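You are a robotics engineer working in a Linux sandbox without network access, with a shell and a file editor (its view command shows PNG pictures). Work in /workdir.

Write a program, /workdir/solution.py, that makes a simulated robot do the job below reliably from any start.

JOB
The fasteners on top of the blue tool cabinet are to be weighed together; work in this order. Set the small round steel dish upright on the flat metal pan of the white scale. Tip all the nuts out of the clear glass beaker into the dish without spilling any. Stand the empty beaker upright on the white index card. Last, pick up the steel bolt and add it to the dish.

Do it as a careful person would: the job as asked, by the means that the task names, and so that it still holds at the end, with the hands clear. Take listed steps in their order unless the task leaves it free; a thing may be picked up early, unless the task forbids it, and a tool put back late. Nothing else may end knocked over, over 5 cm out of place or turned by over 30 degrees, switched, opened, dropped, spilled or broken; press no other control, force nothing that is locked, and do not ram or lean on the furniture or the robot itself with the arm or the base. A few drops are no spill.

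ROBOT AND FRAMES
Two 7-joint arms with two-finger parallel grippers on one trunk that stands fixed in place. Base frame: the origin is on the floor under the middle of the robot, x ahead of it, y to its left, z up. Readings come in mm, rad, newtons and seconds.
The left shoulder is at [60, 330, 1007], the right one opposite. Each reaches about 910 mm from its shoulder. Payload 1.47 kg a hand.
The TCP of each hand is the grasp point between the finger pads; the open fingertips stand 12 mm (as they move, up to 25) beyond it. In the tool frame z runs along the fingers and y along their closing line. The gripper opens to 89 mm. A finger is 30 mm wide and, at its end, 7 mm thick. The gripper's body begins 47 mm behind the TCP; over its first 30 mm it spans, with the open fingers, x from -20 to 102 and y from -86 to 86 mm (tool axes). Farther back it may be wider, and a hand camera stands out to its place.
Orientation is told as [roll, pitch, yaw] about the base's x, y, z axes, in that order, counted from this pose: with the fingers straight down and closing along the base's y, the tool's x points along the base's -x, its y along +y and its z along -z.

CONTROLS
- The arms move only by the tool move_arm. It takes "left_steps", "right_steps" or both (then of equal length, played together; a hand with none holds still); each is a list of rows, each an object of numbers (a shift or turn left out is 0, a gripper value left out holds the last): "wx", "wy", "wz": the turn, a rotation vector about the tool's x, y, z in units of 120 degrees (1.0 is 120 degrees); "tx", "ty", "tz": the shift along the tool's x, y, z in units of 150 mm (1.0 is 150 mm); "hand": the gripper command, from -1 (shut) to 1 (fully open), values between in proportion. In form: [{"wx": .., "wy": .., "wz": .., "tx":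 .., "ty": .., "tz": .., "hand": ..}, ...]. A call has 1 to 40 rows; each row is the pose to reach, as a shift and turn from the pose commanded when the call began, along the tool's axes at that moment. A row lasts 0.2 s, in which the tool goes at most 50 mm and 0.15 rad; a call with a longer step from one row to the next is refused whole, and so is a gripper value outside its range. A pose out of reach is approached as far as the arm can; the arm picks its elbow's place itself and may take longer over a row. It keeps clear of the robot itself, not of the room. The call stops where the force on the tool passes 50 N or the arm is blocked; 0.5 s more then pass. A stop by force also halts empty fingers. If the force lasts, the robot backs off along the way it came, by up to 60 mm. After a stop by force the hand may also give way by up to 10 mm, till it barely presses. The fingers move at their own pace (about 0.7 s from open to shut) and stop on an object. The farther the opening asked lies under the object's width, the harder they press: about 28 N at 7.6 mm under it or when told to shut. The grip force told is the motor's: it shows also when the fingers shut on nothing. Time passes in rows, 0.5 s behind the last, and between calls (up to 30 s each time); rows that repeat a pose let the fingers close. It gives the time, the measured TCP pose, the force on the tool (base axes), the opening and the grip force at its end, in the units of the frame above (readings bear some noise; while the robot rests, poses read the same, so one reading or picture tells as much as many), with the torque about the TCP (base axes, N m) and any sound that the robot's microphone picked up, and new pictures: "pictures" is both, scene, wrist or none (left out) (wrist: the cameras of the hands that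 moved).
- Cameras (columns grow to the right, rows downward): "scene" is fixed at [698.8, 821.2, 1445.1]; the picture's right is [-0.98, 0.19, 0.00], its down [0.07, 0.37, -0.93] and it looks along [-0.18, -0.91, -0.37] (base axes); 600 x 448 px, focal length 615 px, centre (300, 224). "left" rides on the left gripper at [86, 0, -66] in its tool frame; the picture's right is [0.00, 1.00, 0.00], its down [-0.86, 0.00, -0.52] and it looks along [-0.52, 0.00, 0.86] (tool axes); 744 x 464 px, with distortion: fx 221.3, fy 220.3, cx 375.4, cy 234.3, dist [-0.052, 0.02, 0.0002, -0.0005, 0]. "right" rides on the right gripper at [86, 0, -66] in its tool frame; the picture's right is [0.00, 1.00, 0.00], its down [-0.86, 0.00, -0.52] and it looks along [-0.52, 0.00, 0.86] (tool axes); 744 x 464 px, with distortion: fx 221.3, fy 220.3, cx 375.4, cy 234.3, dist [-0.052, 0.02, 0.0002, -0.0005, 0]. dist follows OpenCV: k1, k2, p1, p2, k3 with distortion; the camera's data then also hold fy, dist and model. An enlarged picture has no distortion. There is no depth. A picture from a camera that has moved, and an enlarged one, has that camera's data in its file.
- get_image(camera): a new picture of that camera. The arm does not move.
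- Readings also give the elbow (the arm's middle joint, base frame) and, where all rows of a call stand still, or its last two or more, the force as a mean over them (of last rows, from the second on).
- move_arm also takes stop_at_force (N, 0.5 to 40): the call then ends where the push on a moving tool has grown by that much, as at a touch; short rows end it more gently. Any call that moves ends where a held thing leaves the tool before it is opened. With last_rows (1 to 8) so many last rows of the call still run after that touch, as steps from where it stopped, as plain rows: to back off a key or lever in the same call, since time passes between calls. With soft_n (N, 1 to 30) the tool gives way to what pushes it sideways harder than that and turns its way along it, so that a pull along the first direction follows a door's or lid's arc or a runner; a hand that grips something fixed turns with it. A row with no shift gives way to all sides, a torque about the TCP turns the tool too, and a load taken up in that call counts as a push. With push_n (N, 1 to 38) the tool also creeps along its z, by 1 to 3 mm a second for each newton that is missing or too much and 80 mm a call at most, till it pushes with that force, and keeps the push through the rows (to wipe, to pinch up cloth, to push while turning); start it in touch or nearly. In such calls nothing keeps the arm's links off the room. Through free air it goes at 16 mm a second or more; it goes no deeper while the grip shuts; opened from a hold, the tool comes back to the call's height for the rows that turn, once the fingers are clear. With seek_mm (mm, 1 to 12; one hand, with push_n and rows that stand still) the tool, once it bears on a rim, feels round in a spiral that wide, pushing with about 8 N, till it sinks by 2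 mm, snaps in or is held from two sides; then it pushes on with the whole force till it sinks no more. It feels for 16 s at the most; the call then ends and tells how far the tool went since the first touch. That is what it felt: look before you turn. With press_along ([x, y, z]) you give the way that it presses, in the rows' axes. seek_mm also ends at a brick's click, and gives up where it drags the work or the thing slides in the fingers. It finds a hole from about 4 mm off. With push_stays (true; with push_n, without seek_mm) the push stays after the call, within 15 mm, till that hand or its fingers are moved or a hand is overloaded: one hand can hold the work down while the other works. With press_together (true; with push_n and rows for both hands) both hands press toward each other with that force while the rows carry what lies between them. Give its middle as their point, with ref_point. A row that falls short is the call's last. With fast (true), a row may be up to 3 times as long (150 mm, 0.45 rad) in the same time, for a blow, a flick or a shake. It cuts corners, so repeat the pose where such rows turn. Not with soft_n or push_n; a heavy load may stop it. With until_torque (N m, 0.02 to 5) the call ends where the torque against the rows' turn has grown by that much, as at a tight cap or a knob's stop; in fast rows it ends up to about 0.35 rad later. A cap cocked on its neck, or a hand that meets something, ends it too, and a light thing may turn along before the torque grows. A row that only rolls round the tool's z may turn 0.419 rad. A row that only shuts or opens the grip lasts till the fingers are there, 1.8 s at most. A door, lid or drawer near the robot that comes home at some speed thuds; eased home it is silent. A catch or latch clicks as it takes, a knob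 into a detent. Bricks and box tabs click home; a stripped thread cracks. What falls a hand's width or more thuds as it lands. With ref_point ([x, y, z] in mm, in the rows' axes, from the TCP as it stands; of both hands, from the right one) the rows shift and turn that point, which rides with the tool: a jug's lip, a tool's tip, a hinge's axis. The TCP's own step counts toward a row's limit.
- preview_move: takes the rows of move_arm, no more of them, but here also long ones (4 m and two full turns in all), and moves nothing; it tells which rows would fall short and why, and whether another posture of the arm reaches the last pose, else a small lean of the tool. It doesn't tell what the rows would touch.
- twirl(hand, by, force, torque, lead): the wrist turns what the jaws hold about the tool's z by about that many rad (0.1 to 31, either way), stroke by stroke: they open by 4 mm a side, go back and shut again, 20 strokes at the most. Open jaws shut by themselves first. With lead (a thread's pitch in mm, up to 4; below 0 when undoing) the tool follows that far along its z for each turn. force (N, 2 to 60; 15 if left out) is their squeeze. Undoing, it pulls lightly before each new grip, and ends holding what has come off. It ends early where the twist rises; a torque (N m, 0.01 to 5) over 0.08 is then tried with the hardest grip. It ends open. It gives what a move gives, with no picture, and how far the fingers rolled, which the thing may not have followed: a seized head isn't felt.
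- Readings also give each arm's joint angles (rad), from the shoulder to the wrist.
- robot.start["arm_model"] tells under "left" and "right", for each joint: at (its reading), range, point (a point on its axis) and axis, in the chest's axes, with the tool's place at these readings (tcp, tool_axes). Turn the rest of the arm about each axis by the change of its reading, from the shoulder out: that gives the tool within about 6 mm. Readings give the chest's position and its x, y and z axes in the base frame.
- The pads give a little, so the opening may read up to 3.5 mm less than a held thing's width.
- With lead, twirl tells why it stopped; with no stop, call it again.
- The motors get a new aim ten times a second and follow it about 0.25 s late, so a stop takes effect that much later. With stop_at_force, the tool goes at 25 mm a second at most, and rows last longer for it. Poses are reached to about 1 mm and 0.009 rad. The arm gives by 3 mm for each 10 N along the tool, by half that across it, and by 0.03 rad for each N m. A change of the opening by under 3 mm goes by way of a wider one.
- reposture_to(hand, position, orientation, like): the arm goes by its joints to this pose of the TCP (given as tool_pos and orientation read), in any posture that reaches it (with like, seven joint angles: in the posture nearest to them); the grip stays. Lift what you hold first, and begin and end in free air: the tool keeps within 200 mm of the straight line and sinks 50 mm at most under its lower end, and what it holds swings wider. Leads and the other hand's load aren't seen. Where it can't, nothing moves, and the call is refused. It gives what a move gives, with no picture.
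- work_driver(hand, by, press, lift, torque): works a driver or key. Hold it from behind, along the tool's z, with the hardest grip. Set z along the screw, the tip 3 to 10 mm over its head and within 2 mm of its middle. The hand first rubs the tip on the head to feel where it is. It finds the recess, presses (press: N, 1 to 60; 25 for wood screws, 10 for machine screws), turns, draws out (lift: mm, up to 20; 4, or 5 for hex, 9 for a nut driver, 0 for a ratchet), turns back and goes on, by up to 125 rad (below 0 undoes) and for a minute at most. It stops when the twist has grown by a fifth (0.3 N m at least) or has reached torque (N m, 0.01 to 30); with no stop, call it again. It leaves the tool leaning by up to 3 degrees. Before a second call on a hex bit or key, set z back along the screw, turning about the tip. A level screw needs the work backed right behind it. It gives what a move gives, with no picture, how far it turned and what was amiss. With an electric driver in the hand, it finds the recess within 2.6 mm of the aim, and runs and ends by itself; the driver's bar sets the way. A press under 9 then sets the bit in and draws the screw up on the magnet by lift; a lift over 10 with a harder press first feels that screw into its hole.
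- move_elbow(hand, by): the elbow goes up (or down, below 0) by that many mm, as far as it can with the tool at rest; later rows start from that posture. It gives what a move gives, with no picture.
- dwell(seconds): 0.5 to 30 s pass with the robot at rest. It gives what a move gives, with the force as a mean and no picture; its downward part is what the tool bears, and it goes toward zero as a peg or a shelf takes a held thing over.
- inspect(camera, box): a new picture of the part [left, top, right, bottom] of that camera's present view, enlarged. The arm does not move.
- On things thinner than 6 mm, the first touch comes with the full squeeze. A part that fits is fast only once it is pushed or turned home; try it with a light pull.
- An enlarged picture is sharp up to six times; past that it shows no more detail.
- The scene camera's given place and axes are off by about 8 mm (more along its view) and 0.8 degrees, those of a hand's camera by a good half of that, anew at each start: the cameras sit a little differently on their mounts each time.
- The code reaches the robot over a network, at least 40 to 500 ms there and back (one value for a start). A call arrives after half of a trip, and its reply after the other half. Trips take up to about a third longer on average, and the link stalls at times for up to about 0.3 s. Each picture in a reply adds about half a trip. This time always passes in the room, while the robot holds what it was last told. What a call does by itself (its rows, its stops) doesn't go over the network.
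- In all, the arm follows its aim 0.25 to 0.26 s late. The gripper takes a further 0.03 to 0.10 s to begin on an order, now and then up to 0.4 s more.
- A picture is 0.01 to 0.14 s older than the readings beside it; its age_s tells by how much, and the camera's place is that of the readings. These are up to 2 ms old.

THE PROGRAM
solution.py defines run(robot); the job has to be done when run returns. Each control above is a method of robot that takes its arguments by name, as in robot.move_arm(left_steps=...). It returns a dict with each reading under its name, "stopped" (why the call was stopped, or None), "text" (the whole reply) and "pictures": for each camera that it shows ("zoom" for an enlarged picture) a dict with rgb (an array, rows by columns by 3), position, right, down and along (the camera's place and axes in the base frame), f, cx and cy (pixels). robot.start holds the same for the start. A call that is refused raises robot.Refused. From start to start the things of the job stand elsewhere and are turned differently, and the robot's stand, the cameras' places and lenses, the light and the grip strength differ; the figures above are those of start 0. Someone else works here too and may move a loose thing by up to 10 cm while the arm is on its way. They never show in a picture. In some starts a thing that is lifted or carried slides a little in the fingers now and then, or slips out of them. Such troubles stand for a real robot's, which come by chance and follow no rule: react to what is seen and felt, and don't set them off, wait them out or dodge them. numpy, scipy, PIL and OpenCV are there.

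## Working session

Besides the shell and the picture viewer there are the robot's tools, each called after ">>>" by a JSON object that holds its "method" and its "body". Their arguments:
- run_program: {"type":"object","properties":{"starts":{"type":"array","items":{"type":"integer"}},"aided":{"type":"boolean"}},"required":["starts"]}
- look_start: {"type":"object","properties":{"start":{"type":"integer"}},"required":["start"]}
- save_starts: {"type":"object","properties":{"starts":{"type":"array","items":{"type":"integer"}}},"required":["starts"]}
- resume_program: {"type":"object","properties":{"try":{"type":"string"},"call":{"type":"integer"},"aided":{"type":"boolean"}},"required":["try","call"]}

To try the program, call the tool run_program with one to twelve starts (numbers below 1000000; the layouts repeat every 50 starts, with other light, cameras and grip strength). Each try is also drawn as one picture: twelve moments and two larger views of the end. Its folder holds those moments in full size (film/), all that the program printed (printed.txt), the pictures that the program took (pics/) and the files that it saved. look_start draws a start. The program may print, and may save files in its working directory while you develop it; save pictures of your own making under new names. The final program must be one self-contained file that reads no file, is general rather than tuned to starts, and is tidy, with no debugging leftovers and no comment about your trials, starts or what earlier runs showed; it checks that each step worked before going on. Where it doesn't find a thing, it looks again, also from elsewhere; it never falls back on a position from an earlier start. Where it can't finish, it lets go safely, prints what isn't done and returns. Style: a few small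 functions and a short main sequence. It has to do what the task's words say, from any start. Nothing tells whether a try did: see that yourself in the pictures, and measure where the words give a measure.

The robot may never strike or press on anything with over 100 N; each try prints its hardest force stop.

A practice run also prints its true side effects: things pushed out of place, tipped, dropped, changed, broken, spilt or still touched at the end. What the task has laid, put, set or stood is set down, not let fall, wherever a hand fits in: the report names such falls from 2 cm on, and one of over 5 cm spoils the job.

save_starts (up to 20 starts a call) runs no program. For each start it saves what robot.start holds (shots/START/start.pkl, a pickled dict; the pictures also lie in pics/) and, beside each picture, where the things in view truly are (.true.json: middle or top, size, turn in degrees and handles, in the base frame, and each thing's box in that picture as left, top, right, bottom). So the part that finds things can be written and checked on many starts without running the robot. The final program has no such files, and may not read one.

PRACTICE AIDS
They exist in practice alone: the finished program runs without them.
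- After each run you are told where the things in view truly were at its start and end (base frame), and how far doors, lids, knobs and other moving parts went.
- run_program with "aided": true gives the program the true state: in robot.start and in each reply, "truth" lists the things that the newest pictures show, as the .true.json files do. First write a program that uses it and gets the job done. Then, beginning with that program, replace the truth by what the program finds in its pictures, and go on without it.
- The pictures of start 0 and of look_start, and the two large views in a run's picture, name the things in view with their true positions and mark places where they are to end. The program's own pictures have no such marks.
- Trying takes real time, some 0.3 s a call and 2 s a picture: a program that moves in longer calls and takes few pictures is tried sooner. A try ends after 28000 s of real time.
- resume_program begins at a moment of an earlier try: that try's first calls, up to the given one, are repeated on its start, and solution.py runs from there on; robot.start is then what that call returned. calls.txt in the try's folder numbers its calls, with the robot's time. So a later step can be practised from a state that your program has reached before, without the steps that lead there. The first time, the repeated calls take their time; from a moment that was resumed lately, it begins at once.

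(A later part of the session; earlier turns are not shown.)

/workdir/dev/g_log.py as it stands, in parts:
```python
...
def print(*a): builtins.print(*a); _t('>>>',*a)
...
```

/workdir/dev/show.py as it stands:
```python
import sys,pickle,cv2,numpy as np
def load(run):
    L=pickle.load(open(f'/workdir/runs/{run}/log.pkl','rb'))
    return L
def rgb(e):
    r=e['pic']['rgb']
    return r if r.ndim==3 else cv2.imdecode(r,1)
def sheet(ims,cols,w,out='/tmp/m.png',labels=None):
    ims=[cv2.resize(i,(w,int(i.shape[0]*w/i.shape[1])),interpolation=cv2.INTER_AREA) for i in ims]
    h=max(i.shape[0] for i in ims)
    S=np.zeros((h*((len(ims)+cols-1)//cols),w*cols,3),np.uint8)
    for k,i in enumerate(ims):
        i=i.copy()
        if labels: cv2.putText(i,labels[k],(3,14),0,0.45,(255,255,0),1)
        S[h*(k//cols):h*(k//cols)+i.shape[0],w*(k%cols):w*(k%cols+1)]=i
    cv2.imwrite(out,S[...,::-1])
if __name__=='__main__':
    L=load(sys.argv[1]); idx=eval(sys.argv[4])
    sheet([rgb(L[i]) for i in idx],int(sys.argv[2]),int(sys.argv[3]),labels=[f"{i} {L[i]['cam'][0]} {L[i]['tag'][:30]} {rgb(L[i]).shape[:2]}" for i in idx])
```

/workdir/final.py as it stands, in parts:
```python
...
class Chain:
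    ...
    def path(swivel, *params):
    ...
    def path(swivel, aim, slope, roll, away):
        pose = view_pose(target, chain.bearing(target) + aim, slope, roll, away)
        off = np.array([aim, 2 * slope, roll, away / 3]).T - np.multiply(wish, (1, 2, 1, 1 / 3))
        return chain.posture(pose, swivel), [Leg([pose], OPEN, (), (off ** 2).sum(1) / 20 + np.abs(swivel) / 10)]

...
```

>>> {"method": "run_program", "body": {"starts": [307,333,344,302,305,313,318,323,328,337,341,346]}}

```text
start 307: the program ran to its end; ended at 264 s after 122 calls; force stops 0; side effects: none; picture: runs/028_start307/film.png
truly, at the start (base frame, mm): steel parts dish middle [428.0, -603.0, 981.0], turned 32.0 degrees; bench scale pan top [625.0, -305.0, 1031.0], turned -135.0 degrees; lab beaker middle [362.0, -455.0, 1007.0], turned 45.0 degrees; nut middle [377.0, -467.0, 968.0], turned 45.0 degrees; card top [245.0, -550.0, 962.0], turned -118.0 degrees; bolt middle [412.0, -357.0, 969.0], turned 130.0 degrees; nut dish top [428.0, -603.0, 974.0], turned 32.0 degrees; index card middle [245.0, -550.0, 961.0], turned 66.0 degrees
truly, at the end (base frame, mm): steel parts dish middle [626.0, -304.0, 1052.0], turned 74.0 degrees; bench scale pan top [625.0, -305.0, 1031.0], turned -135.0 degrees; lab beaker middle [244.0, -551.0, 1010.0], turned -7.0 degrees; nut middle [615.0, -303.0, 1049.0], turned -56.0 degrees; nut middle [646.0, -326.0, 1049.0], turned -102.0 degrees; nut middle [616.0, -259.0, 1053.0], turned -107.0 degrees; nut middle [654.0, -300.0, 1053.0], turned 45.0 degrees; card top [245.0, -550.0, 962.0], turned -118.0 degrees; bolt middle [620.0, -301.0, 1061.0], turned 141.0 degrees; nut dish top [626.0, -304.0, 1045.0], turned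 74.0 degrees; index card middle [245.0, -550.0, 961.0], turned 66.0 degrees; top tool cabinet drawer middle [452.0, -424.0, 872.0], slid to 0.0 (shut 0.0, open 375.0); cell tester plug middle [135.0, -764.0, 916.0], turned -135.0 degrees
truly, parts that move: top tool cabinet drawer slides from 0 (shut) to 375 (open) mm: 0 at the start, 0 to 0 on the way, 0 at the end; scale power key slides from 0 (shut) to 2 (open) mm: -0 at the start, -0 to -0 on the way, -0 at the end; scale tare key slides from 0 (shut) to 2 (open) mm: -0 at the start, -0 to -0 on the way, -0 at the end; second tool cabinet drawer slides from 0 (shut) to 375 (open) mm: 0 at the start, 0 to 0 on the way, 0 at the end; first aid cabinet door turns from 0 (shut) to 105 (open) degrees: 0 at the start, 0 to 0 on the way, 0 at the end; tester power switch turns from -30 (shut) to 30 (open) degrees: -30 at the start, -30 to -30 on the way, -30 at the end; third tool cabinet drawer slides from 0 (shut) to 375 (open) mm: 0 at the start, 0 to 0 on the way, 0 at the end; fourth tool cabinet drawer slides from 0 (shut) to 375 (open) mm: 0 at the start, 0 to 0 on the way, 0 at the end

start 333: the program ran to its end; ended at 980 s after 392 calls; force stops 0; side effects: none; picture: runs/028_start333/film.png
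truly, at the start (base frame, mm): steel parts dish middle [747.0, -198.0, 981.0], turned 97.0 degrees; bench scale pan top [688.0, 190.0, 1030.0], turned -90.0 degrees; lab beaker middle [608.0, -112.0, 1007.0], turned 90.0 degrees; card top [564.0, -235.0, 962.0], turned 8.0 degrees; bolt middle [729.0, -7.0, 969.0], turned 66.0 degrees; nut dish top [747.0, -198.0, 974.0], turned 97.0 degrees; index card middle [564.0, -235.0, 961.0], turned -168.0 degrees
truly, at the end (base frame, mm): steel parts dish middle [685.0, 212.0, 1051.0], turned 123.0 degrees; bench scale pan top [688.0, 208.0, 1030.0], turned -90.0 degrees; lab beaker middle [560.0, -235.0, 1010.0], turned 50.0 degrees; nut middle [699.0, 198.0, 1048.0], turned 15.0 degrees; nut middle [672.0, 199.0, 1048.0], turned 101.0 degrees; nut middle [698.0, 178.0, 1048.0], turned 91.0 degrees; nut middle [692.0, 236.0, 1048.0], turned -27.0 degrees; card top [564.0, -235.0, 962.0], turned 8.0 degrees; bolt middle [765.0, 56.0, 968.0], turned -6.0 degrees; nut dish top [685.0, 212.0, 1044.0], turned 123.0 degrees; insulating tape middle [298.0, -540.0, 869.0], turned -90.0 degrees; tester power switch middle [526.0, -555.0, 910.0], turned to -30.0 degrees (shut -30.0, open 30.0); marker pen middle [268.0, -750.0, 869.0], turned -82.0 degrees; tester mode dial middle [527.0, -647.0, 910.0], turned to -66.0 degrees (shut -66.0, open 66.0); cell tester plug middle [586.0, -445.0, 916.0], turned -90.0 degrees
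truly, parts that move: tester power switch turns from -30 (shut) to 30 (open) degrees: -30 at the start, -30 to -30 on the way, -30 at the end; tester mode dial turns from -66 (shut) to 66 (open) degrees: -66 at the start, -66 to -66 on the way, -66 at the end; scale power key slides from 0 (shut) to 2 (open) mm: -0 at the start, -0 to -0 on the way, -0 at the end; scale tare key slides from 0 (shut) to 2 (open) mm: -0 at the start, -0 to -0 on the way, -0 at the end; top tool cabinet drawer slides from 0 (shut) to 375 (open) mm: 0 at the start, 0 to 0 on the way, 0 at the end; first aid cabinet door turns from 0 (shut) to 105 (open) degrees: 0 at the start, 0 to 0 on the way, 0 at the end; second tool cabinet drawer slides from 0 (shut) to 375 (open) mm: 0 at the start, 0 to 0 on the way, 0 at the end; third tool cabinet drawer slides from 0 (shut) to 375 (open) mm: 0 at the start, 0 to 0 on the way, 0 at the end
Looking again: the bolt is not between the fingers
Looking again: the fingers have not closed on the bolt as they should
Looking again: the fingers have not closed on the bolt as they should
Looking again: the fingers have not closed on the bolt as they should
Looking again: no hand has a clear way to the bolt
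Looking again: no hand has a clear way to the bolt
Looking again: no hand has a clear way to the bolt
Looking again: no hand has a clear way to the bolt
Looking again: no hand has a clear way to the bolt
Looking again: no hand has a clear way to the bolt
Looking again: no hand has a clear way to the bolt
Looking again: no hand has a clear way to the bolt
Looking again: no hand has a clear way to the bolt
Looking again: no hand has a clear way to the bolt
Looking again: no hand has a clear way to the bolt
Not done: add bolt

start 344: the program ran to its end; ended at 260 s after 121 calls; force stops 0; side effects: none; picture: runs/028_start344/film.png
truly, at the start (base frame, mm): steel parts dish middle [795.0, -77.0, 981.0], turned -93.0 degrees; bench scale pan top [636.0, 190.0, 1030.0], turned -90.0 degrees; lab beaker middle [556.0, -112.0, 1007.0], turned 90.0 degrees; card top [643.0, -236.0, 962.0], turned -150.0 degrees; bolt middle [595.0, -14.0, 969.0], turned -179.0 degrees; nut dish top [795.0, -77.0, 974.0], turned -93.0 degrees; index card middle [643.0, -236.0, 961.0], turned 34.0 degrees
truly, at the end (base frame, mm): steel parts dish middle [630.0, 189.0, 1051.0], turned -60.0 degrees; bench scale pan top [636.0, 190.0, 1030.0], turned -90.0 degrees; lab beaker middle [640.0, -234.0, 1010.0], turned 51.0 degrees; nut middle [584.0, 203.0, 1048.0], turned -43.0 degrees; nut middle [629.0, 231.0, 1048.0], turned 3.0 degrees; nut middle [601.0, 222.0, 1048.0], turned 110.0 degrees; nut middle [629.0, 212.0, 1052.0], turned 146.0 degrees; card top [643.0, -236.0, 962.0], turned -150.0 degrees; bolt middle [619.0, 193.0, 1051.0], turned -165.0 degrees; nut dish top [630.0, 189.0, 1044.0], turned -60.0 degrees; insulating tape middle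 [298.0, -540.0, 869.0], turned -90.0 degrees; tester power switch middle [526.0, -555.0, 910.0], turned to -30.0 degrees (shut -30.0, open 30.0); marker pen middle [268.0, -750.0, 869.0], turned -82.0 degrees; tester mode dial middle [527.0, -647.0, 910.0], turned to -66.0 degrees (shut -66.0, open 66.0); cell tester plug middle [586.0, -445.0, 916.0], turned -90.0 degrees
truly, parts that move: tester power switch turns from -30 (shut) to 30 (open) degrees: -30 at the start, -30 to -30 on the way, -30 at the end; tester mode dial turns from -66 (shut) to 66 (open) degrees: -66 at the start, -66 to -66 on the way, -66 at the end; scale power key slides from 0 (shut) to 2 (open) mm: -0 at the start, -0 to -0 on the way, -0 at the end; scale tare key slides from 0 (shut) to 2 (open) mm: -0 at the start, -0 to -0 on the way, -0 at the end; top tool cabinet drawer slides from 0 (shut) to 375 (open) mm: 0 at the start, 0 to 0 on the way, 0 at the end; first aid cabinet door turns from 0 (shut) to 105 (open) degrees: 0 at the start, 0 to 0 on the way, 0 at the end; second tool cabinet drawer slides from 0 (shut) to 375 (open) mm: 0 at the start, 0 to 0 on the way, 0 at the end; third tool cabinet drawer slides from 0 (shut) to 375 (open) mm: 0 at the start, 0 to 0 on the way, 0 at the end

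start 302: the program ran to its end; ended at 298 s after 144 calls; force stops 0; side effects: none; picture: runs/028_start302/film.png
truly, at the start (base frame, mm): steel parts dish middle [665.0, -70.0, 981.0], turned 90.0 degrees; bench scale pan top [565.0, 190.0, 1030.0], turned -90.0 degrees; lab beaker middle [485.0, -112.0, 1007.0], turned 90.0 degrees; card top [704.0, -219.0, 962.0], turned -167.0 degrees; bolt middle [500.0, -18.0, 969.0], turned -130.0 degrees; nut dish top [665.0, -70.0, 974.0], turned 90.0 degrees; bench scale middle [597.0, 190.0, 995.0], turned 90.0 degrees
truly, at the end (base frame, mm): steel parts dish middle [566.0, 179.0, 1051.0], turned 59.0 degrees; bench scale pan top [565.0, 190.0, 1030.0], turned -90.0 degrees; lab beaker middle [703.0, -220.0, 1010.0], turned 37.0 degrees; nut middle [567.0, 169.0, 1048.0], turned -108.0 degrees; nut middle [552.0, 143.0, 1048.0], turned -17.0 degrees; nut middle [536.0, 169.0, 1048.0], turned -37.0 degrees; nut middle [592.0, 193.0, 1052.0], turned -141.0 degrees; card top [704.0, -219.0, 962.0], turned -167.0 degrees; bolt middle [555.0, 180.0, 1051.0], turned -119.0 degrees; nut dish top [566.0, 179.0, 1044.0], turned 59.0 degrees; insulating tape middle [298.0, -540.0, 869.0], turned -90.0 degrees; tester power switch middle [526.0, -555.0, 910.0], turned to -30.0 degrees (shut -30.0, open 30.0); marker pen middle [268.0, -750.0, 869.0], turned -82.0 degrees; tester mode dial middle [526.0, -647.0, 910.0], turned to -66.0 degrees (shut -66.0, open 66.0); cell tester plug middle [586.0, -445.0, 916.0], turned -90.0 degrees
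truly, parts that move: tester power switch turns from -30 (shut) to 30 (open) degrees: -30 at the start, -30 to -30 on the way, -30 at the end; tester mode dial turns from -66 (shut) to 66 (open) degrees: -66 at the start, -66 to -66 on the way, -66 at the end; scale power key slides from 0 (shut) to 2 (open) mm: -0 at the start, -0 to -0 on the way, -0 at the end; scale tare key slides from 0 (shut) to 2 (open) mm: -0 at the start, -0 to -0 on the way, -0 at the end; top tool cabinet drawer slides from 0 (shut) to 375 (open) mm: 0 at the start, 0 to 0 on the way, 0 at the end; first aid cabinet door turns from 0 (shut) to 105 (open) degrees: 0 at the start, 0 to 0 on the way, 0 at the end; second tool cabinet drawer slides from 0 (shut) to 375 (open) mm: 0 at the start, 0 to 0 on the way, 0 at the end; third tool cabinet drawer slides from 0 (shut) to 375 (open) mm: 0 at the start, 0 to 0 on the way, 0 at the end
Looking again: the dish is no longer where it was

start 305: the program ran to its end; ended at 249 s after 121 calls; force stops 0; side effects: none; picture: runs/028_start305/film.png
truly, at the start (base frame, mm): steel parts dish middle [713.0, -65.0, 981.0], turned -6.0 degrees; bench scale pan top [662.0, 190.0, 1030.0], turned -90.0 degrees; lab beaker middle [582.0, -112.0, 1007.0], turned 90.0 degrees; card top [527.0, -236.0, 962.0], turned 148.0 degrees; bolt middle [589.0, 9.0, 969.0], turned 38.0 degrees; nut dish top [713.0, -65.0, 974.0], turned -6.0 degrees; index card middle [527.0, -236.0, 961.0], turned -28.0 degrees
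truly, at the end (base frame, mm): steel parts dish middle [663.0, 191.0, 1051.0], turned -17.0 degrees; bench scale pan top [662.0, 190.0, 1030.0], turned -90.0 degrees; lab beaker middle [528.0, -237.0, 1010.0], turned 81.0 degrees; nut middle [660.0, 146.0, 1048.0], turned -12.0 degrees; nut middle [652.0, 219.0, 1052.0], turned -96.0 degrees; nut middle [670.0, 186.0, 1048.0], turned 45.0 degrees; nut middle [645.0, 195.0, 1048.0], turned -158.0 degrees; card top [527.0, -236.0, 962.0], turned 148.0 degrees; bolt middle [668.0, 187.0, 1055.0], turned 40.0 degrees; nut dish top [663.0, 191.0, 1044.0], turned -17.0 degrees; insulating tape middle [298.0, -540.0, 869.0], turned -90.0 degrees; tester power switch middle [526.0, -555.0, 910.0], turned to -30.0 degrees (shut -30.0, open 30.0); marker pen middle [268.0, -750.0, 869.0], turned -82.0 degrees; tester mode dial middle [527.0, -647.0, 910.0], turned to -66.0 degrees (shut -66.0, open 66.0); cell tester plug middle [586.0, -445.0, 916.0], turned -90.0 degrees
truly, parts that move: tester power switch turns from -30 (shut) to 30 (open) degrees: -30 at the start, -30 to -30 on the way, -30 at the end; tester mode dial turns from -66 (shut) to 66 (open) degrees: -66 at the start, -66 to -66 on the way, -66 at the end; scale power key slides from 0 (shut) to 2 (open) mm: -0 at the start, -0 to -0 on the way, -0 at the end; scale tare key slides from 0 (shut) to 2 (open) mm: -0 at the start, -0 to -0 on the way, -0 at the end; top tool cabinet drawer slides from 0 (shut) to 375 (open) mm: 0 at the start, 0 to 0 on the way, 0 at the end; first aid cabinet door turns from 0 (shut) to 105 (open) degrees: 0 at the start, 0 to 0 on the way, 0 at the end; second tool cabinet drawer slides from 0 (shut) to 375 (open) mm: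 0 at the start, 0 to 0 on the way, 0 at the end; third tool cabinet drawer slides from 0 (shut) to 375 (open) mm: 0 at the start, 0 to 0 on the way, 0 at the end
Looking again: add_bolt has not had its effect

start 313: the program ran to its end; ended at 321 s after 145 calls; force stops 0; side effects: none; picture: runs/028_start313/film.png
truly, at the start (base frame, mm): steel parts dish middle [729.0, -273.0, 981.0], turned 7.0 degrees; bench scale pan top [659.0, 140.0, 1030.0], turned -90.0 degrees; lab beaker middle [579.0, -162.0, 1007.0], turned 90.0 degrees; card top [564.0, -284.0, 962.0], turned -15.0 degrees; bolt middle [481.0, 85.0, 969.0], turned -32.0 degrees; nut dish top [729.0, -273.0, 974.0], turned 7.0 degrees
truly, at the end (base frame, mm): steel parts dish middle [657.0, 136.0, 1051.0], turned 38.0 degrees; bench scale pan top [659.0, 140.0, 1030.0], turned -90.0 degrees; lab beaker middle [563.0, -286.0, 1010.0], turned 78.0 degrees; nut middle [627.0, 155.0, 1048.0], turned -40.0 degrees; nut middle [636.0, 140.0, 1048.0], turned -109.0 degrees; nut middle [665.0, 160.0, 1048.0], turned 135.0 degrees; nut middle [684.0, 112.0, 1048.0], turned -164.0 degrees; card top [564.0, -285.0, 962.0], turned -15.0 degrees; bolt middle [658.0, 133.0, 1057.0], turned -18.0 degrees; nut dish top [657.0, 136.0, 1044.0], turned 38.0 degrees; insulating tape middle [298.0, -590.0, 869.0], turned -90.0 degrees; tester power switch middle [526.0, -605.0, 910.0], turned to -30.0 degrees (shut -30.0, open 30.0); cell tester plug middle [586.0, -495.0, 916.0], turned -90.0 degrees; tester mode dial middle [527.0, -697.0, 910.0], turned to -66.0 degrees (shut -66.0, open 66.0); marker pen middle [268.0, -800.0, 869.0], turned -82.0 degrees
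truly, parts that move: tester power switch turns from -30 (shut) to 30 (open) degrees: -30 at the start, -30 to -30 on the way, -30 at the end; tester mode dial turns from -66 (shut) to 66 (open) degrees: -66 at the start, -66 to -66 on the way, -66 at the end; scale power key slides from 0 (shut) to 2 (open) mm: -0 at the start, -0 to -0 on the way, -0 at the end; scale tare key slides from 0 (shut) to 2 (open) mm: -0 at the start, -0 to -0 on the way, -0 at the end; top tool cabinet drawer slides from 0 (shut) to 375 (open) mm: 0 at the start, 0 to 0 on the way, 0 at the end; first aid cabinet door turns from 0 (shut) to 105 (open) degrees: 0 at the start, 0 to 0 on the way, 0 at the end; second tool cabinet drawer slides from 0 (shut) to 375 (open) mm: 0 at the start, 0 to 0 on the way, 0 at the end; third tool cabinet drawer slides from 0 (shut) to 375 (open) mm: 0 at the start, 0 to 0 on the way, 0 at the end
Looking again: the dish is no longer where it was

start 318: the program ran to its end; ended at 362 s after 164 calls; force stops 0; side effects: none; picture: runs/028_start318/film.png
truly, at the start (base frame, mm): steel parts dish middle [727.0, -158.0, 981.0], turned -178.0 degrees; bench scale pan top [565.0, 190.0, 1030.0], turned -90.0 degrees; lab beaker middle [485.0, -112.0, 1007.0], turned 90.0 degrees; card top [532.0, -243.0, 962.0], turned -31.0 degrees; bolt middle [620.0, 6.0, 969.0], turned -91.0 degrees; nut dish top [727.0, -158.0, 974.0], turned -178.0 degrees; bench scale middle [597.0, 190.0, 995.0], turned 90.0 degrees; index card middle [532.0, -243.0, 961.0], turned 153.0 degrees
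truly, at the end (base frame, mm): steel parts dish middle [568.0, 192.0, 1051.0], turned -135.0 degrees; bench scale pan top [565.0, 190.0, 1030.0], turned -90.0 degrees; lab beaker middle [531.0, -244.0, 1010.0], turned 75.0 degrees; nut middle [552.0, 149.0, 1048.0], turned -138.0 degrees; nut middle [571.0, 185.0, 1048.0], turned -94.0 degrees; nut middle [616.0, 192.0, 1048.0], turned -59.0 degrees; nut middle [588.0, 191.0, 1048.0], turned -23.0 degrees; card top [532.0, -243.0, 962.0], turned -31.0 degrees; bolt middle [565.0, 186.0, 1058.0], turned -12.0 degrees; nut dish top [568.0, 192.0, 1044.0], turned -135.0 degrees; insulating tape middle [298.0, -540.0, 869.0], turned -90.0 degrees; tester power switch middle [526.0, -555.0, 910.0], turned to -30.0 degrees (shut -30.0, open 30.0); marker pen middle [268.0, -750.0, 869.0], turned -82.0 degrees; tester mode dial middle [527.0, -647.0, 910.0], turned to -66.0 degrees (shut -66.0, open 66.0); cell tester plug middle [586.0, -445.0, 916.0], turned -90.0 degrees
truly, parts that move: tester power switch turns from -30 (shut) to 30 (open) degrees: -30 at the start, -30 to -30 on the way, -30 at the end; tester mode dial turns from -66 (shut) to 66 (open) degrees: -66 at the start, -66 to -66 on the way, -66 at the end; scale power key slides from 0 (shut) to 2 (open) mm: -0 at the start, -0 to -0 on the way, -0 at the end; scale tare key slides from 0 (shut) to 2 (open) mm: -0 at the start, -0 to -0 on the way, -0 at the end; top tool cabinet drawer slides from 0 (shut) to 375 (open) mm: 0 at the start, 0 to 0 on the way, 0 at the end; first aid cabinet door turns from 0 (shut) to 105 (open) degrees: 0 at the start, 0 to 0 on the way, 0 at the end; second tool cabinet drawer slides from 0 (shut) to 375 (open)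 mm: 0 at the start, 0 to 0 on the way, 0 at the end; third tool cabinet drawer slides from 0 (shut) to 375 (open) mm: 0 at the start, 0 to 0 on the way, 0 at the end
Looking again: the card is not to be seen where it should be

start 323: the program ran to its end; ended at 342 s after 144 calls; force stops 0; side effects: none; picture: runs/028_start323/film.png
truly, at the start (base frame, mm): steel parts dish middle [715.0, -66.0, 981.0], turned 72.0 degrees; bench scale pan top [639.0, 190.0, 1030.0], turned -90.0 degrees; lab beaker middle [559.0, -112.0, 1007.0], turned 90.0 degrees; card top [631.0, -227.0, 962.0], turned 157.0 degrees; bolt middle [496.0, -183.0, 969.0], turned 11.0 degrees; nut dish top [715.0, -66.0, 974.0], turned 72.0 degrees; index card middle [631.0, -227.0, 961.0], turned -19.0 degrees
truly, at the end (base frame, mm): steel parts dish middle [629.0, 177.0, 1051.0], turned 95.0 degrees; bench scale pan top [639.0, 190.0, 1030.0], turned -90.0 degrees; lab beaker middle [628.0, -228.0, 1010.0], turned 111.0 degrees; nut middle [607.0, 172.0, 1048.0], turned -14.0 degrees; nut middle [652.0, 179.0, 1052.0], turned 161.0 degrees; nut middle [629.0, 205.0, 1048.0], turned -161.0 degrees; nut middle [627.0, 178.0, 1048.0], turned -119.0 degrees; card top [631.0, -227.0, 962.0], turned 157.0 degrees; bolt middle [635.0, 175.0, 1057.0], turned 50.0 degrees; nut dish top [629.0, 177.0, 1044.0], turned 95.0 degrees; insulating tape middle [298.0, -540.0, 869.0], turned -90.0 degrees; tester power switch middle [526.0, -555.0, 910.0], turned to -30.0 degrees (shut -30.0, open 30.0); marker pen middle [268.0, -750.0, 869.0], turned -82.0 degrees; tester mode dial middle [526.0, -647.0, 910.0], turned to -66.0 degrees (shut -66.0, open 66.0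); cell tester plug middle [586.0, -445.0, 916.0], turned -90.0 degrees
truly, parts that move: tester power switch turns from -30 (shut) to 30 (open) degrees: -30 at the start, -30 to -30 on the way, -30 at the end; tester mode dial turns from -66 (shut) to 66 (open) degrees: -66 at the start, -66 to -66 on the way, -66 at the end; scale power key slides from 0 (shut) to 2 (open) mm: -0 at the start, -0 to -0 on the way, -0 at the end; scale tare key slides from 0 (shut) to 2 (open) mm: -0 at the start, -0 to -0 on the way, -0 at the end; top tool cabinet drawer slides from 0 (shut) to 375 (open) mm: 0 at the start, 0 to 0 on the way, 0 at the end; first aid cabinet door turns from 0 (shut) to 105 (open) degrees: 0 at the start, 0 to 0 on the way, 0 at the end; second tool cabinet drawer slides from 0 (shut) to 375 (open) mm: 0 at the start, 0 to 0 on the way, 0 at the end; third tool cabinet drawer slides from 0 (shut) to 375 (open) mm: 0 at the start, 0 to 0 on the way, 0 at the end
Looking again: the dish is no longer where it was

start 328: the program ran to its end; ended at 271 s after 121 calls; force stops 0; side effects: none; picture: runs/028_start328/film.png
truly, at the start (base frame, mm): steel parts dish middle [776.0, -198.0, 981.0], turned 145.0 degrees; bench scale pan top [668.0, 190.0, 1030.0], turned -90.0 degrees; lab beaker middle [588.0, -112.0, 1007.0], turned 90.0 degrees; card top [552.0, -236.0, 962.0], turned -44.0 degrees; bolt middle [496.0, 13.0, 969.0], turned -177.0 degrees; nut dish top [776.0, -198.0, 974.0], turned 145.0 degrees; index card middle [552.0, -236.0, 961.0], turned 140.0 degrees
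truly, at the end (base frame, mm): steel parts dish middle [661.0, 186.0, 1051.0], turned 178.0 degrees; bench scale pan top [668.0, 190.0, 1030.0], turned -90.0 degrees; lab beaker middle [550.0, -236.0, 1010.0], turned 51.0 degrees; nut middle [678.0, 143.0, 1048.0], turned -11.0 degrees; nut middle [642.0, 157.0, 1048.0], turned 28.0 degrees; nut middle [567.0, 25.0, 964.0], turned 39.0 degrees; nut middle [651.0, 172.0, 1048.0], turned -26.0 degrees; card top [552.0, -236.0, 962.0], turned -44.0 degrees; bolt middle [660.0, 191.0, 1053.0], turned 156.0 degrees; nut dish top [661.0, 186.0, 1044.0], turned 178.0 degrees; insulating tape middle [298.0, -540.0, 869.0], turned -90.0 degrees; tester power switch middle [526.0, -555.0, 910.0], turned to -30.0 degrees (shut -30.0, open 30.0); marker pen middle [268.0, -750.0, 869.0], turned -82.0 degrees; tester mode dial middle [527.0, -647.0, 910.0], turned to -66.0 degrees (shut -66.0, open 66.0); cell tester plug middle [586.0, -445.0, 916.0], turned -90.0 degrees
truly, parts that move: tester power switch turns from -30 (shut) to 30 (open) degrees: -30 at the start, -30 to -30 on the way, -30 at the end; tester mode dial turns from -66 (shut) to 66 (open) degrees: -66 at the start, -66 to -66 on the way, -66 at the end; scale power key slides from 0 (shut) to 2 (open) mm: -0 at the start, -0 to -0 on the way, -0 at the end; scale tare key slides from 0 (shut) to 2 (open) mm: -0 at the start, -0 to -0 on the way, -0 at the end; top tool cabinet drawer slides from 0 (shut) to 375 (open) mm: 0 at the start, 0 to 0 on the way, 0 at the end; first aid cabinet door turns from 0 (shut) to 105 (open) degrees: 0 at the start, 0 to 0 on the way, 0 at the end; second tool cabinet drawer slides from 0 (shut) to 375 (open) mm: 0 at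 the start, 0 to 0 on the way, 0 at the end; third tool cabinet drawer slides from 0 (shut) to 375 (open) mm: 0 at the start, 0 to 0 on the way, 0 at the end
Not done as asked: a nut lies spilt beside the dish

start 337: the program ran to its end; ended at 388 s after 176 calls; force stops 0; side effects: none; picture: runs/028_start337/film.png
truly, at the start (base frame, mm): steel parts dish middle [688.0, -135.0, 981.0], turned -110.0 degrees; bench scale pan top [608.0, 227.0, 1031.0], turned -90.0 degrees; lab beaker middle [528.0, -75.0, 1007.0], turned 90.0 degrees; card top [525.0, -220.0, 962.0], turned 103.0 degrees; bolt middle [596.0, 57.0, 969.0], turned 155.0 degrees; nut dish top [688.0, -135.0, 974.0], turned -110.0 degrees; index card middle [525.0, -220.0, 961.0], turned -73.0 degrees; bench scale middle [640.0, 227.0, 996.0], turned 90.0 degrees
truly, at the end (base frame, mm): steel parts dish middle [603.0, 229.0, 1052.0], turned -62.0 degrees; bench scale pan top [608.0, 227.0, 1031.0], turned -90.0 degrees; lab beaker middle [517.0, -220.0, 1010.0], turned 52.0 degrees; nut middle [553.0, 211.0, 1053.0], turned 52.0 degrees; nut middle [612.0, 199.0, 1049.0], turned 37.0 degrees; nut middle [565.0, 233.0, 1053.0], turned -23.0 degrees; nut middle [623.0, 181.0, 1049.0], turned 18.0 degrees; card top [525.0, -220.0, 962.0], turned 103.0 degrees; bolt middle [603.0, 229.0, 1054.0], turned 160.0 degrees; nut dish top [603.0, 229.0, 1045.0], turned -62.0 degrees; insulating tape middle [298.0, -540.0, 869.0], turned -90.0 degrees; tester power switch middle [526.0, -555.0, 910.0], turned to -30.0 degrees (shut -30.0, open 30.0); marker pen middle [268.0, -750.0, 869.0], turned -82.0 degrees; tester mode dial middle [527.0, -647.0, 910.0],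 turned to -66.0 degrees (shut -66.0, open 66.0); cell tester plug middle [586.0, -445.0, 916.0], turned -90.0 degrees
truly, parts that move: tester power switch turns from -30 (shut) to 30 (open) degrees: -30 at the start, -30 to -30 on the way, -30 at the end; tester mode dial turns from -66 (shut) to 66 (open) degrees: -66 at the start, -66 to -66 on the way, -66 at the end; scale power key slides from 0 (shut) to 2 (open) mm: -0 at the start, -0 to -0 on the way, -0 at the end; scale tare key slides from 0 (shut) to 2 (open) mm: -0 at the start, -0 to -0 on the way, -0 at the end; top tool cabinet drawer slides from 0 (shut) to 375 (open) mm: 0 at the start, 0 to 0 on the way, 0 at the end; first aid cabinet door turns from 0 (shut) to 105 (open) degrees: 0 at the start, 0 to 0 on the way, 0 at the end; second tool cabinet drawer slides from 0 (shut) to 375 (open) mm: 0 at the start, 0 to 0 on the way, 0 at the end; third tool cabinet drawer slides from 0 (shut) to 375 (open) mm: 0 at the start, 0 to 0 on the way, 0 at the end
Looking again: the dish is not between the fingers
Looking again: the bolt is no longer where it was

start 341: the program ran to its end; ended at 351 s after 145 calls; force stops 0; side effects: none; picture: runs/028_start341/film.png
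truly, at the start (base frame, mm): steel parts dish middle [820.0, -175.0, 981.0], turned -103.0 degrees; bench scale pan top [687.0, 190.0, 1030.0], turned -90.0 degrees; lab beaker middle [607.0, -112.0, 1007.0], turned 90.0 degrees; card top [586.0, -221.0, 962.0], turned 164.0 degrees; bolt middle [520.0, -134.0, 969.0], turned 121.0 degrees; nut dish top [820.0, -175.0, 974.0], turned -103.0 degrees
truly, at the end (base frame, mm): steel parts dish middle [682.0, 181.0, 1051.0], turned -66.0 degrees; bench scale pan top [687.0, 190.0, 1030.0], turned -90.0 degrees; lab beaker middle [585.0, -221.0, 1010.0], turned 52.0 degrees; nut middle [726.0, 163.0, 1048.0], turned -172.0 degrees; nut middle [692.0, 133.0, 1052.0], turned 118.0 degrees; nut middle [718.0, 141.0, 1052.0], turned 23.0 degrees; nut middle [663.0, 158.0, 1048.0], turned -30.0 degrees; card top [586.0, -221.0, 962.0], turned 164.0 degrees; bolt middle [687.0, 178.0, 1053.0], turned 127.0 degrees; nut dish top [682.0, 181.0, 1044.0], turned -66.0 degrees; insulating tape middle [298.0, -540.0, 869.0], turned -90.0 degrees; tester power switch middle [526.0, -555.0, 910.0], turned to -30.0 degrees (shut -30.0, open 30.0); marker pen middle [268.0, -750.0, 869.0], turned -82.0 degrees; tester mode dial middle [527.0, -647.0, 910.0], turned to -66.0 degrees (shut -66.0, open 66.0); cell tester plug middle [586.0, -445.0, 916.0], turned -90.0 degrees
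truly, parts that move: tester power switch turns from -30 (shut) to 30 (open) degrees: -30 at the start, -30 to -30 on the way, -30 at the end; tester mode dial turns from -66 (shut) to 66 (open) degrees: -66 at the start, -66 to -66 on the way, -66 at the end; scale power key slides from 0 (shut) to 2 (open) mm: -0 at the start, -0 to -0 on the way, -0 at the end; top tool cabinet drawer slides from 0 (shut) to 375 (open) mm: 0 at the start, 0 to 0 on the way, 0 at the end; scale tare key slides from 0 (shut) to 2 (open) mm: -0 at the start, -0 to -0 on the way, -0 at the end; first aid cabinet door turns from 0 (shut) to 105 (open) degrees: 0 at the start, 0 to 0 on the way, 0 at the end; second tool cabinet drawer slides from 0 (shut) to 375 (open) mm: 0 at the start, 0 to 0 on the way, 0 at the end; third tool cabinet drawer slides from 0 (shut) to 375 (open) mm: 0 at the start, 0 to 0 on the way, 0 at the end
Looking again: the bolt is not to be seen where it should be

start 346: the program ran to its end; ended at 252 s after 120 calls; force stops 0; side effects: none; picture: runs/028_start346/film.png
truly, at the start (base frame, mm): steel parts dish middle [744.0, -246.0, 981.0], turned -115.0 degrees; bench scale pan top [612.0, 140.0, 1030.0], turned -90.0 degrees; lab beaker middle [532.0, -162.0, 1007.0], turned 90.0 degrees; card top [483.0, -290.0, 962.0], turned -141.0 degrees; bolt middle [432.0, -22.0, 969.0], turned -46.0 degrees; nut dish top [744.0, -246.0, 974.0], turned -115.0 degrees; index card middle [483.0, -290.0, 961.0], turned 43.0 degrees; bench scale middle [644.0, 140.0, 995.0], turned 90.0 degrees; top tool cabinet drawer middle [519.0, -30.0, 872.0], slid to 0.0 (shut 0.0, open 375.0)
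truly, at the end (base frame, mm): steel parts dish middle [603.0, 138.0, 1051.0], turned -78.0 degrees; bench scale pan top [612.0, 140.0, 1030.0], turned -90.0 degrees; lab beaker middle [481.0, -290.0, 1010.0], turned 98.0 degrees; nut middle [624.0, 166.0, 1048.0], turned 173.0 degrees; nut middle [606.0, 162.0, 1048.0], turned 116.0 degrees; nut middle [581.0, 138.0, 1048.0], turned -100.0 degrees; nut middle [596.0, 179.0, 1048.0], turned 108.0 degrees; card top [482.0, -290.0, 962.0], turned -141.0 degrees; bolt middle [611.0, 142.0, 1052.0], turned -28.0 degrees; nut dish top [603.0, 138.0, 1044.0], turned -78.0 degrees; insulating tape middle [248.0, -590.0, 869.0], turned -90.0 degrees; tester power switch middle [476.0, -605.0, 910.0], turned to -30.0 degrees (shut -30.0, open 30.0); index card middle [482.0, -290.0, 961.0], turned 43.0 degrees; cell tester plug middle [536.0, -495.0, 916.0], turned -90.0 degrees; tester mode dial middle [476.0, -697.0, 910.0], turned to -66.0 degrees (shut -66.0, open 66.0)
truly, parts that move: top tool cabinet drawer slides from 0 (shut) to 375 (open) mm: 0 at the start, 0 to 0 on the way, 0 at the end; tester power switch turns from -30 (shut) to 30 (open) degrees: -30 at the start, -30 to -30 on the way, -30 at the end; tester mode dial turns from -66 (shut) to 66 (open) degrees: -66 at the start, -66 to -66 on the way, -66 at the end; scale power key slides from 0 (shut) to 2 (open) mm: -0 at the start, -0 to -0 on the way, -0 at the end; scale tare key slides from 0 (shut) to 2 (open) mm: -0 at the start, -0 to -0 on the way, -0 at the end; first aid cabinet door turns from 0 (shut) to 105 (open) degrees: 0 at the start, 0 to 0 on the way, 0 at the end; second tool cabinet drawer slides from 0 (shut) to 375 (open) mm: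 0 at the start, 0 to 0 on the way, 0 at the end; third tool cabinet drawer slides from 0 (shut) to 375 (open) mm: 0 at the start, 0 to 0 on the way, 0 at the end
```

```bash
cd /workdir && ls runs/028_start328/pics/*_zoom.png | xargs -n1 basename | sed 's/_zoom.png//' | sed -n 18,33p | tr '\n' ' '; echo; sed -n '42,84p' runs/028_start328/calls.txt | awk '{printf "%s:%s:%s ",$1,$2,substr($4,1,3)}'; ls runs/028_start328/film; python3 - <<'E'
import sys,cv2,glob
sys.path.insert(0,'dev')
from show import sheet
f=sorted(glob.glob('runs/028_start328/pics/*_zoom.png'))[21:29]
sheet([cv2.imread(x)[...,::-1][0:400,110:640] for x in f],4,330,labels=[x[-12:] for x in f])
E
```

```text
058 061 063 066 070 073 075 078 085 088 090 092 100 105 107 109 
42:96.3:mov 43:114.3:rep 44:117.5:rep 45:119.6:mov 46:119.8:ins 47:122.2:mov 48:122.4:ins 49:124.6:mov 50:124.8:ins 51:126.8:mov 52:128.1:mov 53:128.3:ins 54:130.4:mov 55:133.1:mov 56:133.3:ins 57:138.1:mov 58:138.3:ins 59:142.0:mov 60:142.2:ins 61:146.4:mov 62:146.6:ins 63:148.4:mov 64:150.9:mov 65:155.8:mov 66:158.4:mov 67:163.5:mov 68:163.7:ins 69:166.0:mov 70:166.2:ins 71:168.7:mov 72:168.9:ins 73:174.5:mov 74:174.7:ins 75:178.5:mov 76:183.4:mov 77:186.7:mov 78:187.8:mov 79:189.8:mov 80:190.0:ins 81:193.4:mov 82:204.2:rep 83:205.7:mov 84:205.9:ins 00_0s.png
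01_14s.png
02_33s.png
03_69s.png
04_90s.png
05_114s.png
06_138s.png
07_156s.png
08_190s.png
09_216s.png
10_255s.png
11_271s.png
```

View /tmp/m.png

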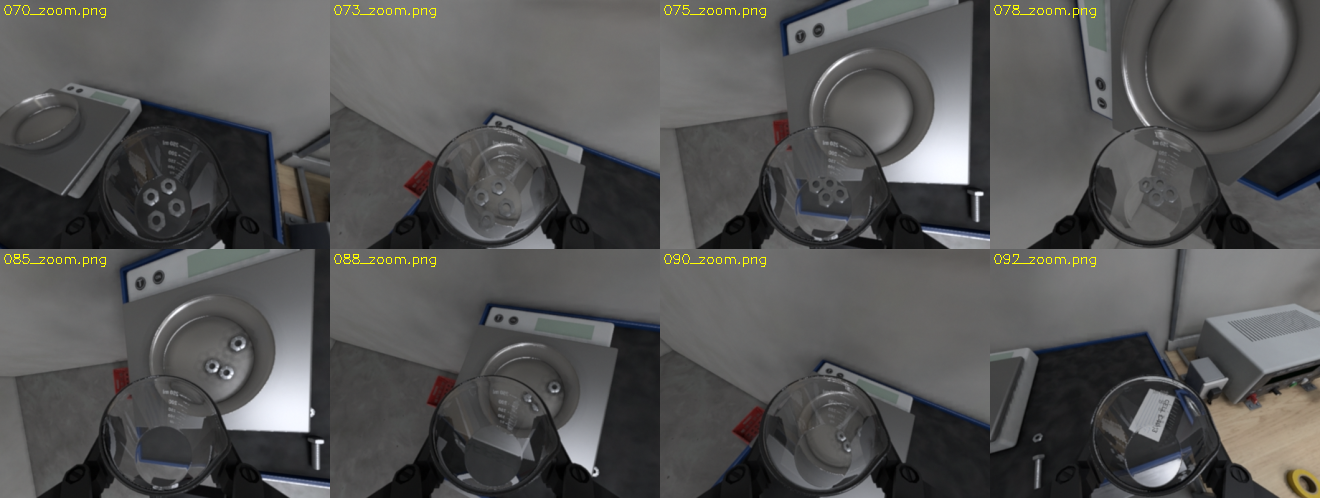

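```bash
cd /workdir && python3 - <<'E'
import sys,cv2,glob
sys.path.insert(0,'dev')
from show import sheet
a=cv2.imread('runs/028_start328/film/07_156s.png')[...,::-1]; print(a.shape)
b=cv2.imread('runs/028_start328/pics/078_zoom.png')[...,::-1]
sheet([cv2.resize(a[90:330,180:500],(640,480),interpolation=cv2.INTER_CUBIC),b],2,600)
E
grep -l "nuts" runs/01[3-6]*/trace.txt | wc -l; grep -h "END nuts" runs/01[0-6]*/trace.txt | python3 -c "
import sys,numpy as np
r=[eval(l[9:]) for l in sys.stdin]; print(len(r),[x for x in r if any(n[0]>62 or n[1]<1040 for n in x)])"
```

```text
(400, 640, 3)
18
32 [[[286, 968], [315, 968], [305, 968], [296, 968]], [[319, 968]], [[277, 968], [306, 968], [297, 968], [288, 968]], [[298, 968], [327, 968], [318, 968]], [[301, 968], [330, 968], [321, 968], [311, 968]], [[310, 968], [301, 968], [292, 968]], [[297, 968], [326, 968], [317, 968]], [[323, 968], [314, 968]], [[319, 968], [310, 968]], [[322, 968], [313, 968], [304, 968]], [[316, 968]]]
```

View /tmp/m.png

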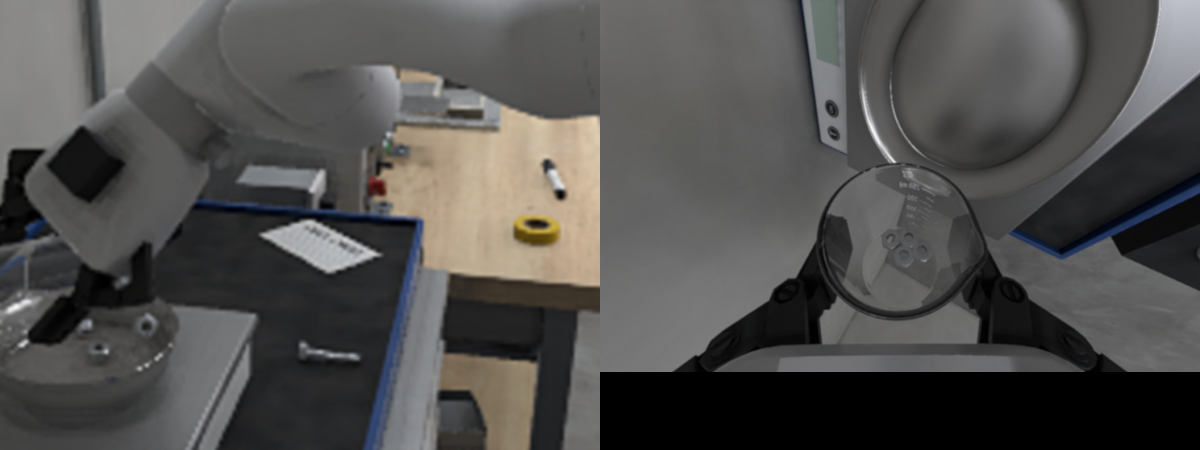

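```bash
cd /workdir && python3 - <<'E'
import sys,cv2,glob,json,numpy as np
sys.path.insert(0,'dev')
from show import sheet
f=[x for x in sorted(glob.glob('runs/028_start333/pics/*_zoom.png'))[28:] if np.linalg.norm(np.subtract(json.load(open(x[:-3]+'json'))['position'],(750,20,960)))<215]
print([x[-12:-9] for x in f])
f=f[2::3][:4]
sheet([cv2.imread(x)[...,::-1][40:420,130:620] for x in f],4,330,labels=[x[-12:] for x in f])
E
sed -n '83,200p' runs/028_start333/calls.txt | grep -v "rep\|ins" | awk '{printf "%s:%s ",$1,$2}'
```

```text
['108', '111', '146', '148', '180', '182', '184', '215', '217', '219']
84:213.0 86:216.0 88:218.7 90:221.0 91:223.1 92:224.0 93:225.1 94:226.4 95:229.8 96:231.9 97:234.8 117:288.1 119:291.9 121:294.5 123:297.0 124:299.4 125:300.3 126:301.4 127:303.1 128:305.0 129:308.8 149:361.0 151:364.1 153:366.7 155:369.0 156:371.6 157:372.5 158:375.2 159:377.1 160:379.0 161:382.4 181:434.8 183:437.6 185:440.4 187:442.6 188:445.1 189:446.1 190:449.7 191:451.2 192:452.7 193:456.9 
```

View /tmp/m.png

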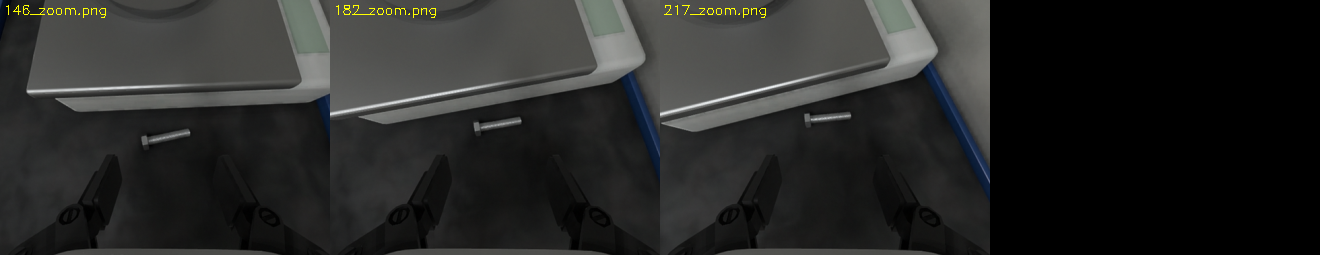

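```bash
cd /workdir && cat > solution.py <<'E'
def run(robot):
    s = robot.start
    h = "right"
    print(h, s.get(h + "_tool_pos"), s.get(h + "_orientation"), s.get(h + "_gripper_width"), s.get(h + "_contact_force"), s["stopped"])
    r = robot.inspect(camera="right", box=[262, 130, 482, 310])
    print([t for t in r["truth"] if t["name"] == "bolt"])
    for w in (60, 52, 0):
        r = robot.move_arm(right_steps=[{"hand": 2 * w / 89 - 1}])
        print(w, r["right_gripper_width"], r["right_grip_force"], r["right_contact_force"], r["right_tool_pos"], r["stopped"])
        robot.inspect(camera="right", box=[262, 130, 482, 310])
E
```

```text
(no output)
```

>>> {"method": "resume_program", "body": {"try": "028_start333", "call": 126, "aided": true}}

```text
start 333: the program ran to its end; ended at 302 s after 7 calls; force stops 0; side effects: nut dish bolt8 is still touched; picture: runs/029_start333/film.png
truly, at the start (base frame, mm): steel parts dish middle [747.0, -198.0, 981.0], turned 97.0 degrees; bench scale pan top [688.0, 190.0, 1030.0], turned -90.0 degrees; lab beaker middle [608.0, -112.0, 1007.0], turned 90.0 degrees; card top [564.0, -235.0, 962.0], turned 8.0 degrees; bolt middle [729.0, -7.0, 969.0], turned 66.0 degrees; nut dish top [747.0, -198.0, 974.0], turned 97.0 degrees; index card middle [564.0, -235.0, 961.0], turned -168.0 degrees
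truly, at the end (base frame, mm): steel parts dish middle [685.0, 185.0, 1051.0], turned 123.0 degrees; bench scale pan top [688.0, 190.0, 1030.0], turned -90.0 degrees; lab beaker middle [560.0, -234.0, 1010.0], turned 51.0 degrees; card top [564.0, -235.0, 962.0], turned 8.0 degrees; bolt middle [686.0, 22.0, 965.0], turned 89.0 degrees; nut dish top [685.0, 185.0, 1044.0], turned 123.0 degrees; top tool cabinet drawer middle [569.0, 20.0, 872.0], slid to 0.0 (shut 0.0, open 375.0); bench scale middle [720.0, 190.0, 995.0], turned 90.0 degrees; second tool cabinet drawer middle [569.0, 20.0, 779.0], slid to 0.0 (shut 0.0, open 375.0); scale power key middle [836.0, 255.0, 1015.0], slid to -0.0 (shut 0.0, open 2.0); index card middle [564.0, -235.0, 961.0], turned -168.0 degrees; scale tare key middle [836.0, 290.0, 1015.0], slid to -0.0 (shut 0.0, open 2.0); third tool cabinet drawer middle [569.0, 20.0, 685.0], slid to 0.0 (shut 0.0, open 375.0); fourth tool cabinet drawer middle [569.0, 20.0, 592.0], slid to 0.0 (shut 0.0, open 375.0)
truly, parts that move: tester power switch turns from -30 (shut) to 30 (open) degrees: -30 at the start, -30 to -30 on the way, -30 at the end; tester mode dial turns from -66 (shut) to 66 (open) degrees: -66 at the start, -66 to -66 on the way, -66 at the end; scale power key slides from 0 (shut) to 2 (open) mm: -0 at the start, -0 to -0 on the way, -0 at the end; scale tare key slides from 0 (shut) to 2 (open) mm: -0 at the start, -0 to -0 on the way, -0 at the end; top tool cabinet drawer slides from 0 (shut) to 375 (open) mm: 0 at the start, 0 to 0 on the way, 0 at the end; first aid cabinet door turns from 0 (shut) to 105 (open) degrees: 0 at the start, 0 to 0 on the way, 0 at the end; second tool cabinet drawer slides from 0 (shut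) to 375 (open) mm: 0 at the start, 0 to 0 on the way, 0 at the end; third tool cabinet drawer slides from 0 (shut) to 375 (open) mm: 0 at the start, 0 to 0 on the way, 0 at the end
right [686.8, 18.8, 987.2] [0.005, 0.785, -1.608] 77.7 [-0.4, 0.3, -0.4] None
[{'name': 'bolt', 'centre': [696.0, 23.0, 965.0], 'size': [58.0, 20.0, 17.0], 'yaw': 76.0, 'tilt': 172, 'foot_top_z': [953.0, 978.0]}]
60 59.6 0.0 [-0.5, 0.9, 0.3] [686.9, 18.6, 987.2] None
52 51.7 0.1 [0.4, -0.7, 0.2] [686.9, 18.6, 987.2] None
0 9.7 28.1 [-0.2, 0.5, 2.3] [686.7, 18.6, 988.4] None
```

```bash
cd /workdir && cp old/final_v4.py solution.py && python3 - <<'E'
import sys,cv2,glob
sys.path.insert(0,'dev')
from show import sheet
f=sorted(glob.glob('runs/029_start333/pics/*_zoom.png'))[-4:]
sheet([cv2.imread(x)[...,::-1] for x in f],4,330,labels=[x[-12:] for x in f])
E
```

```text
(no output)
```

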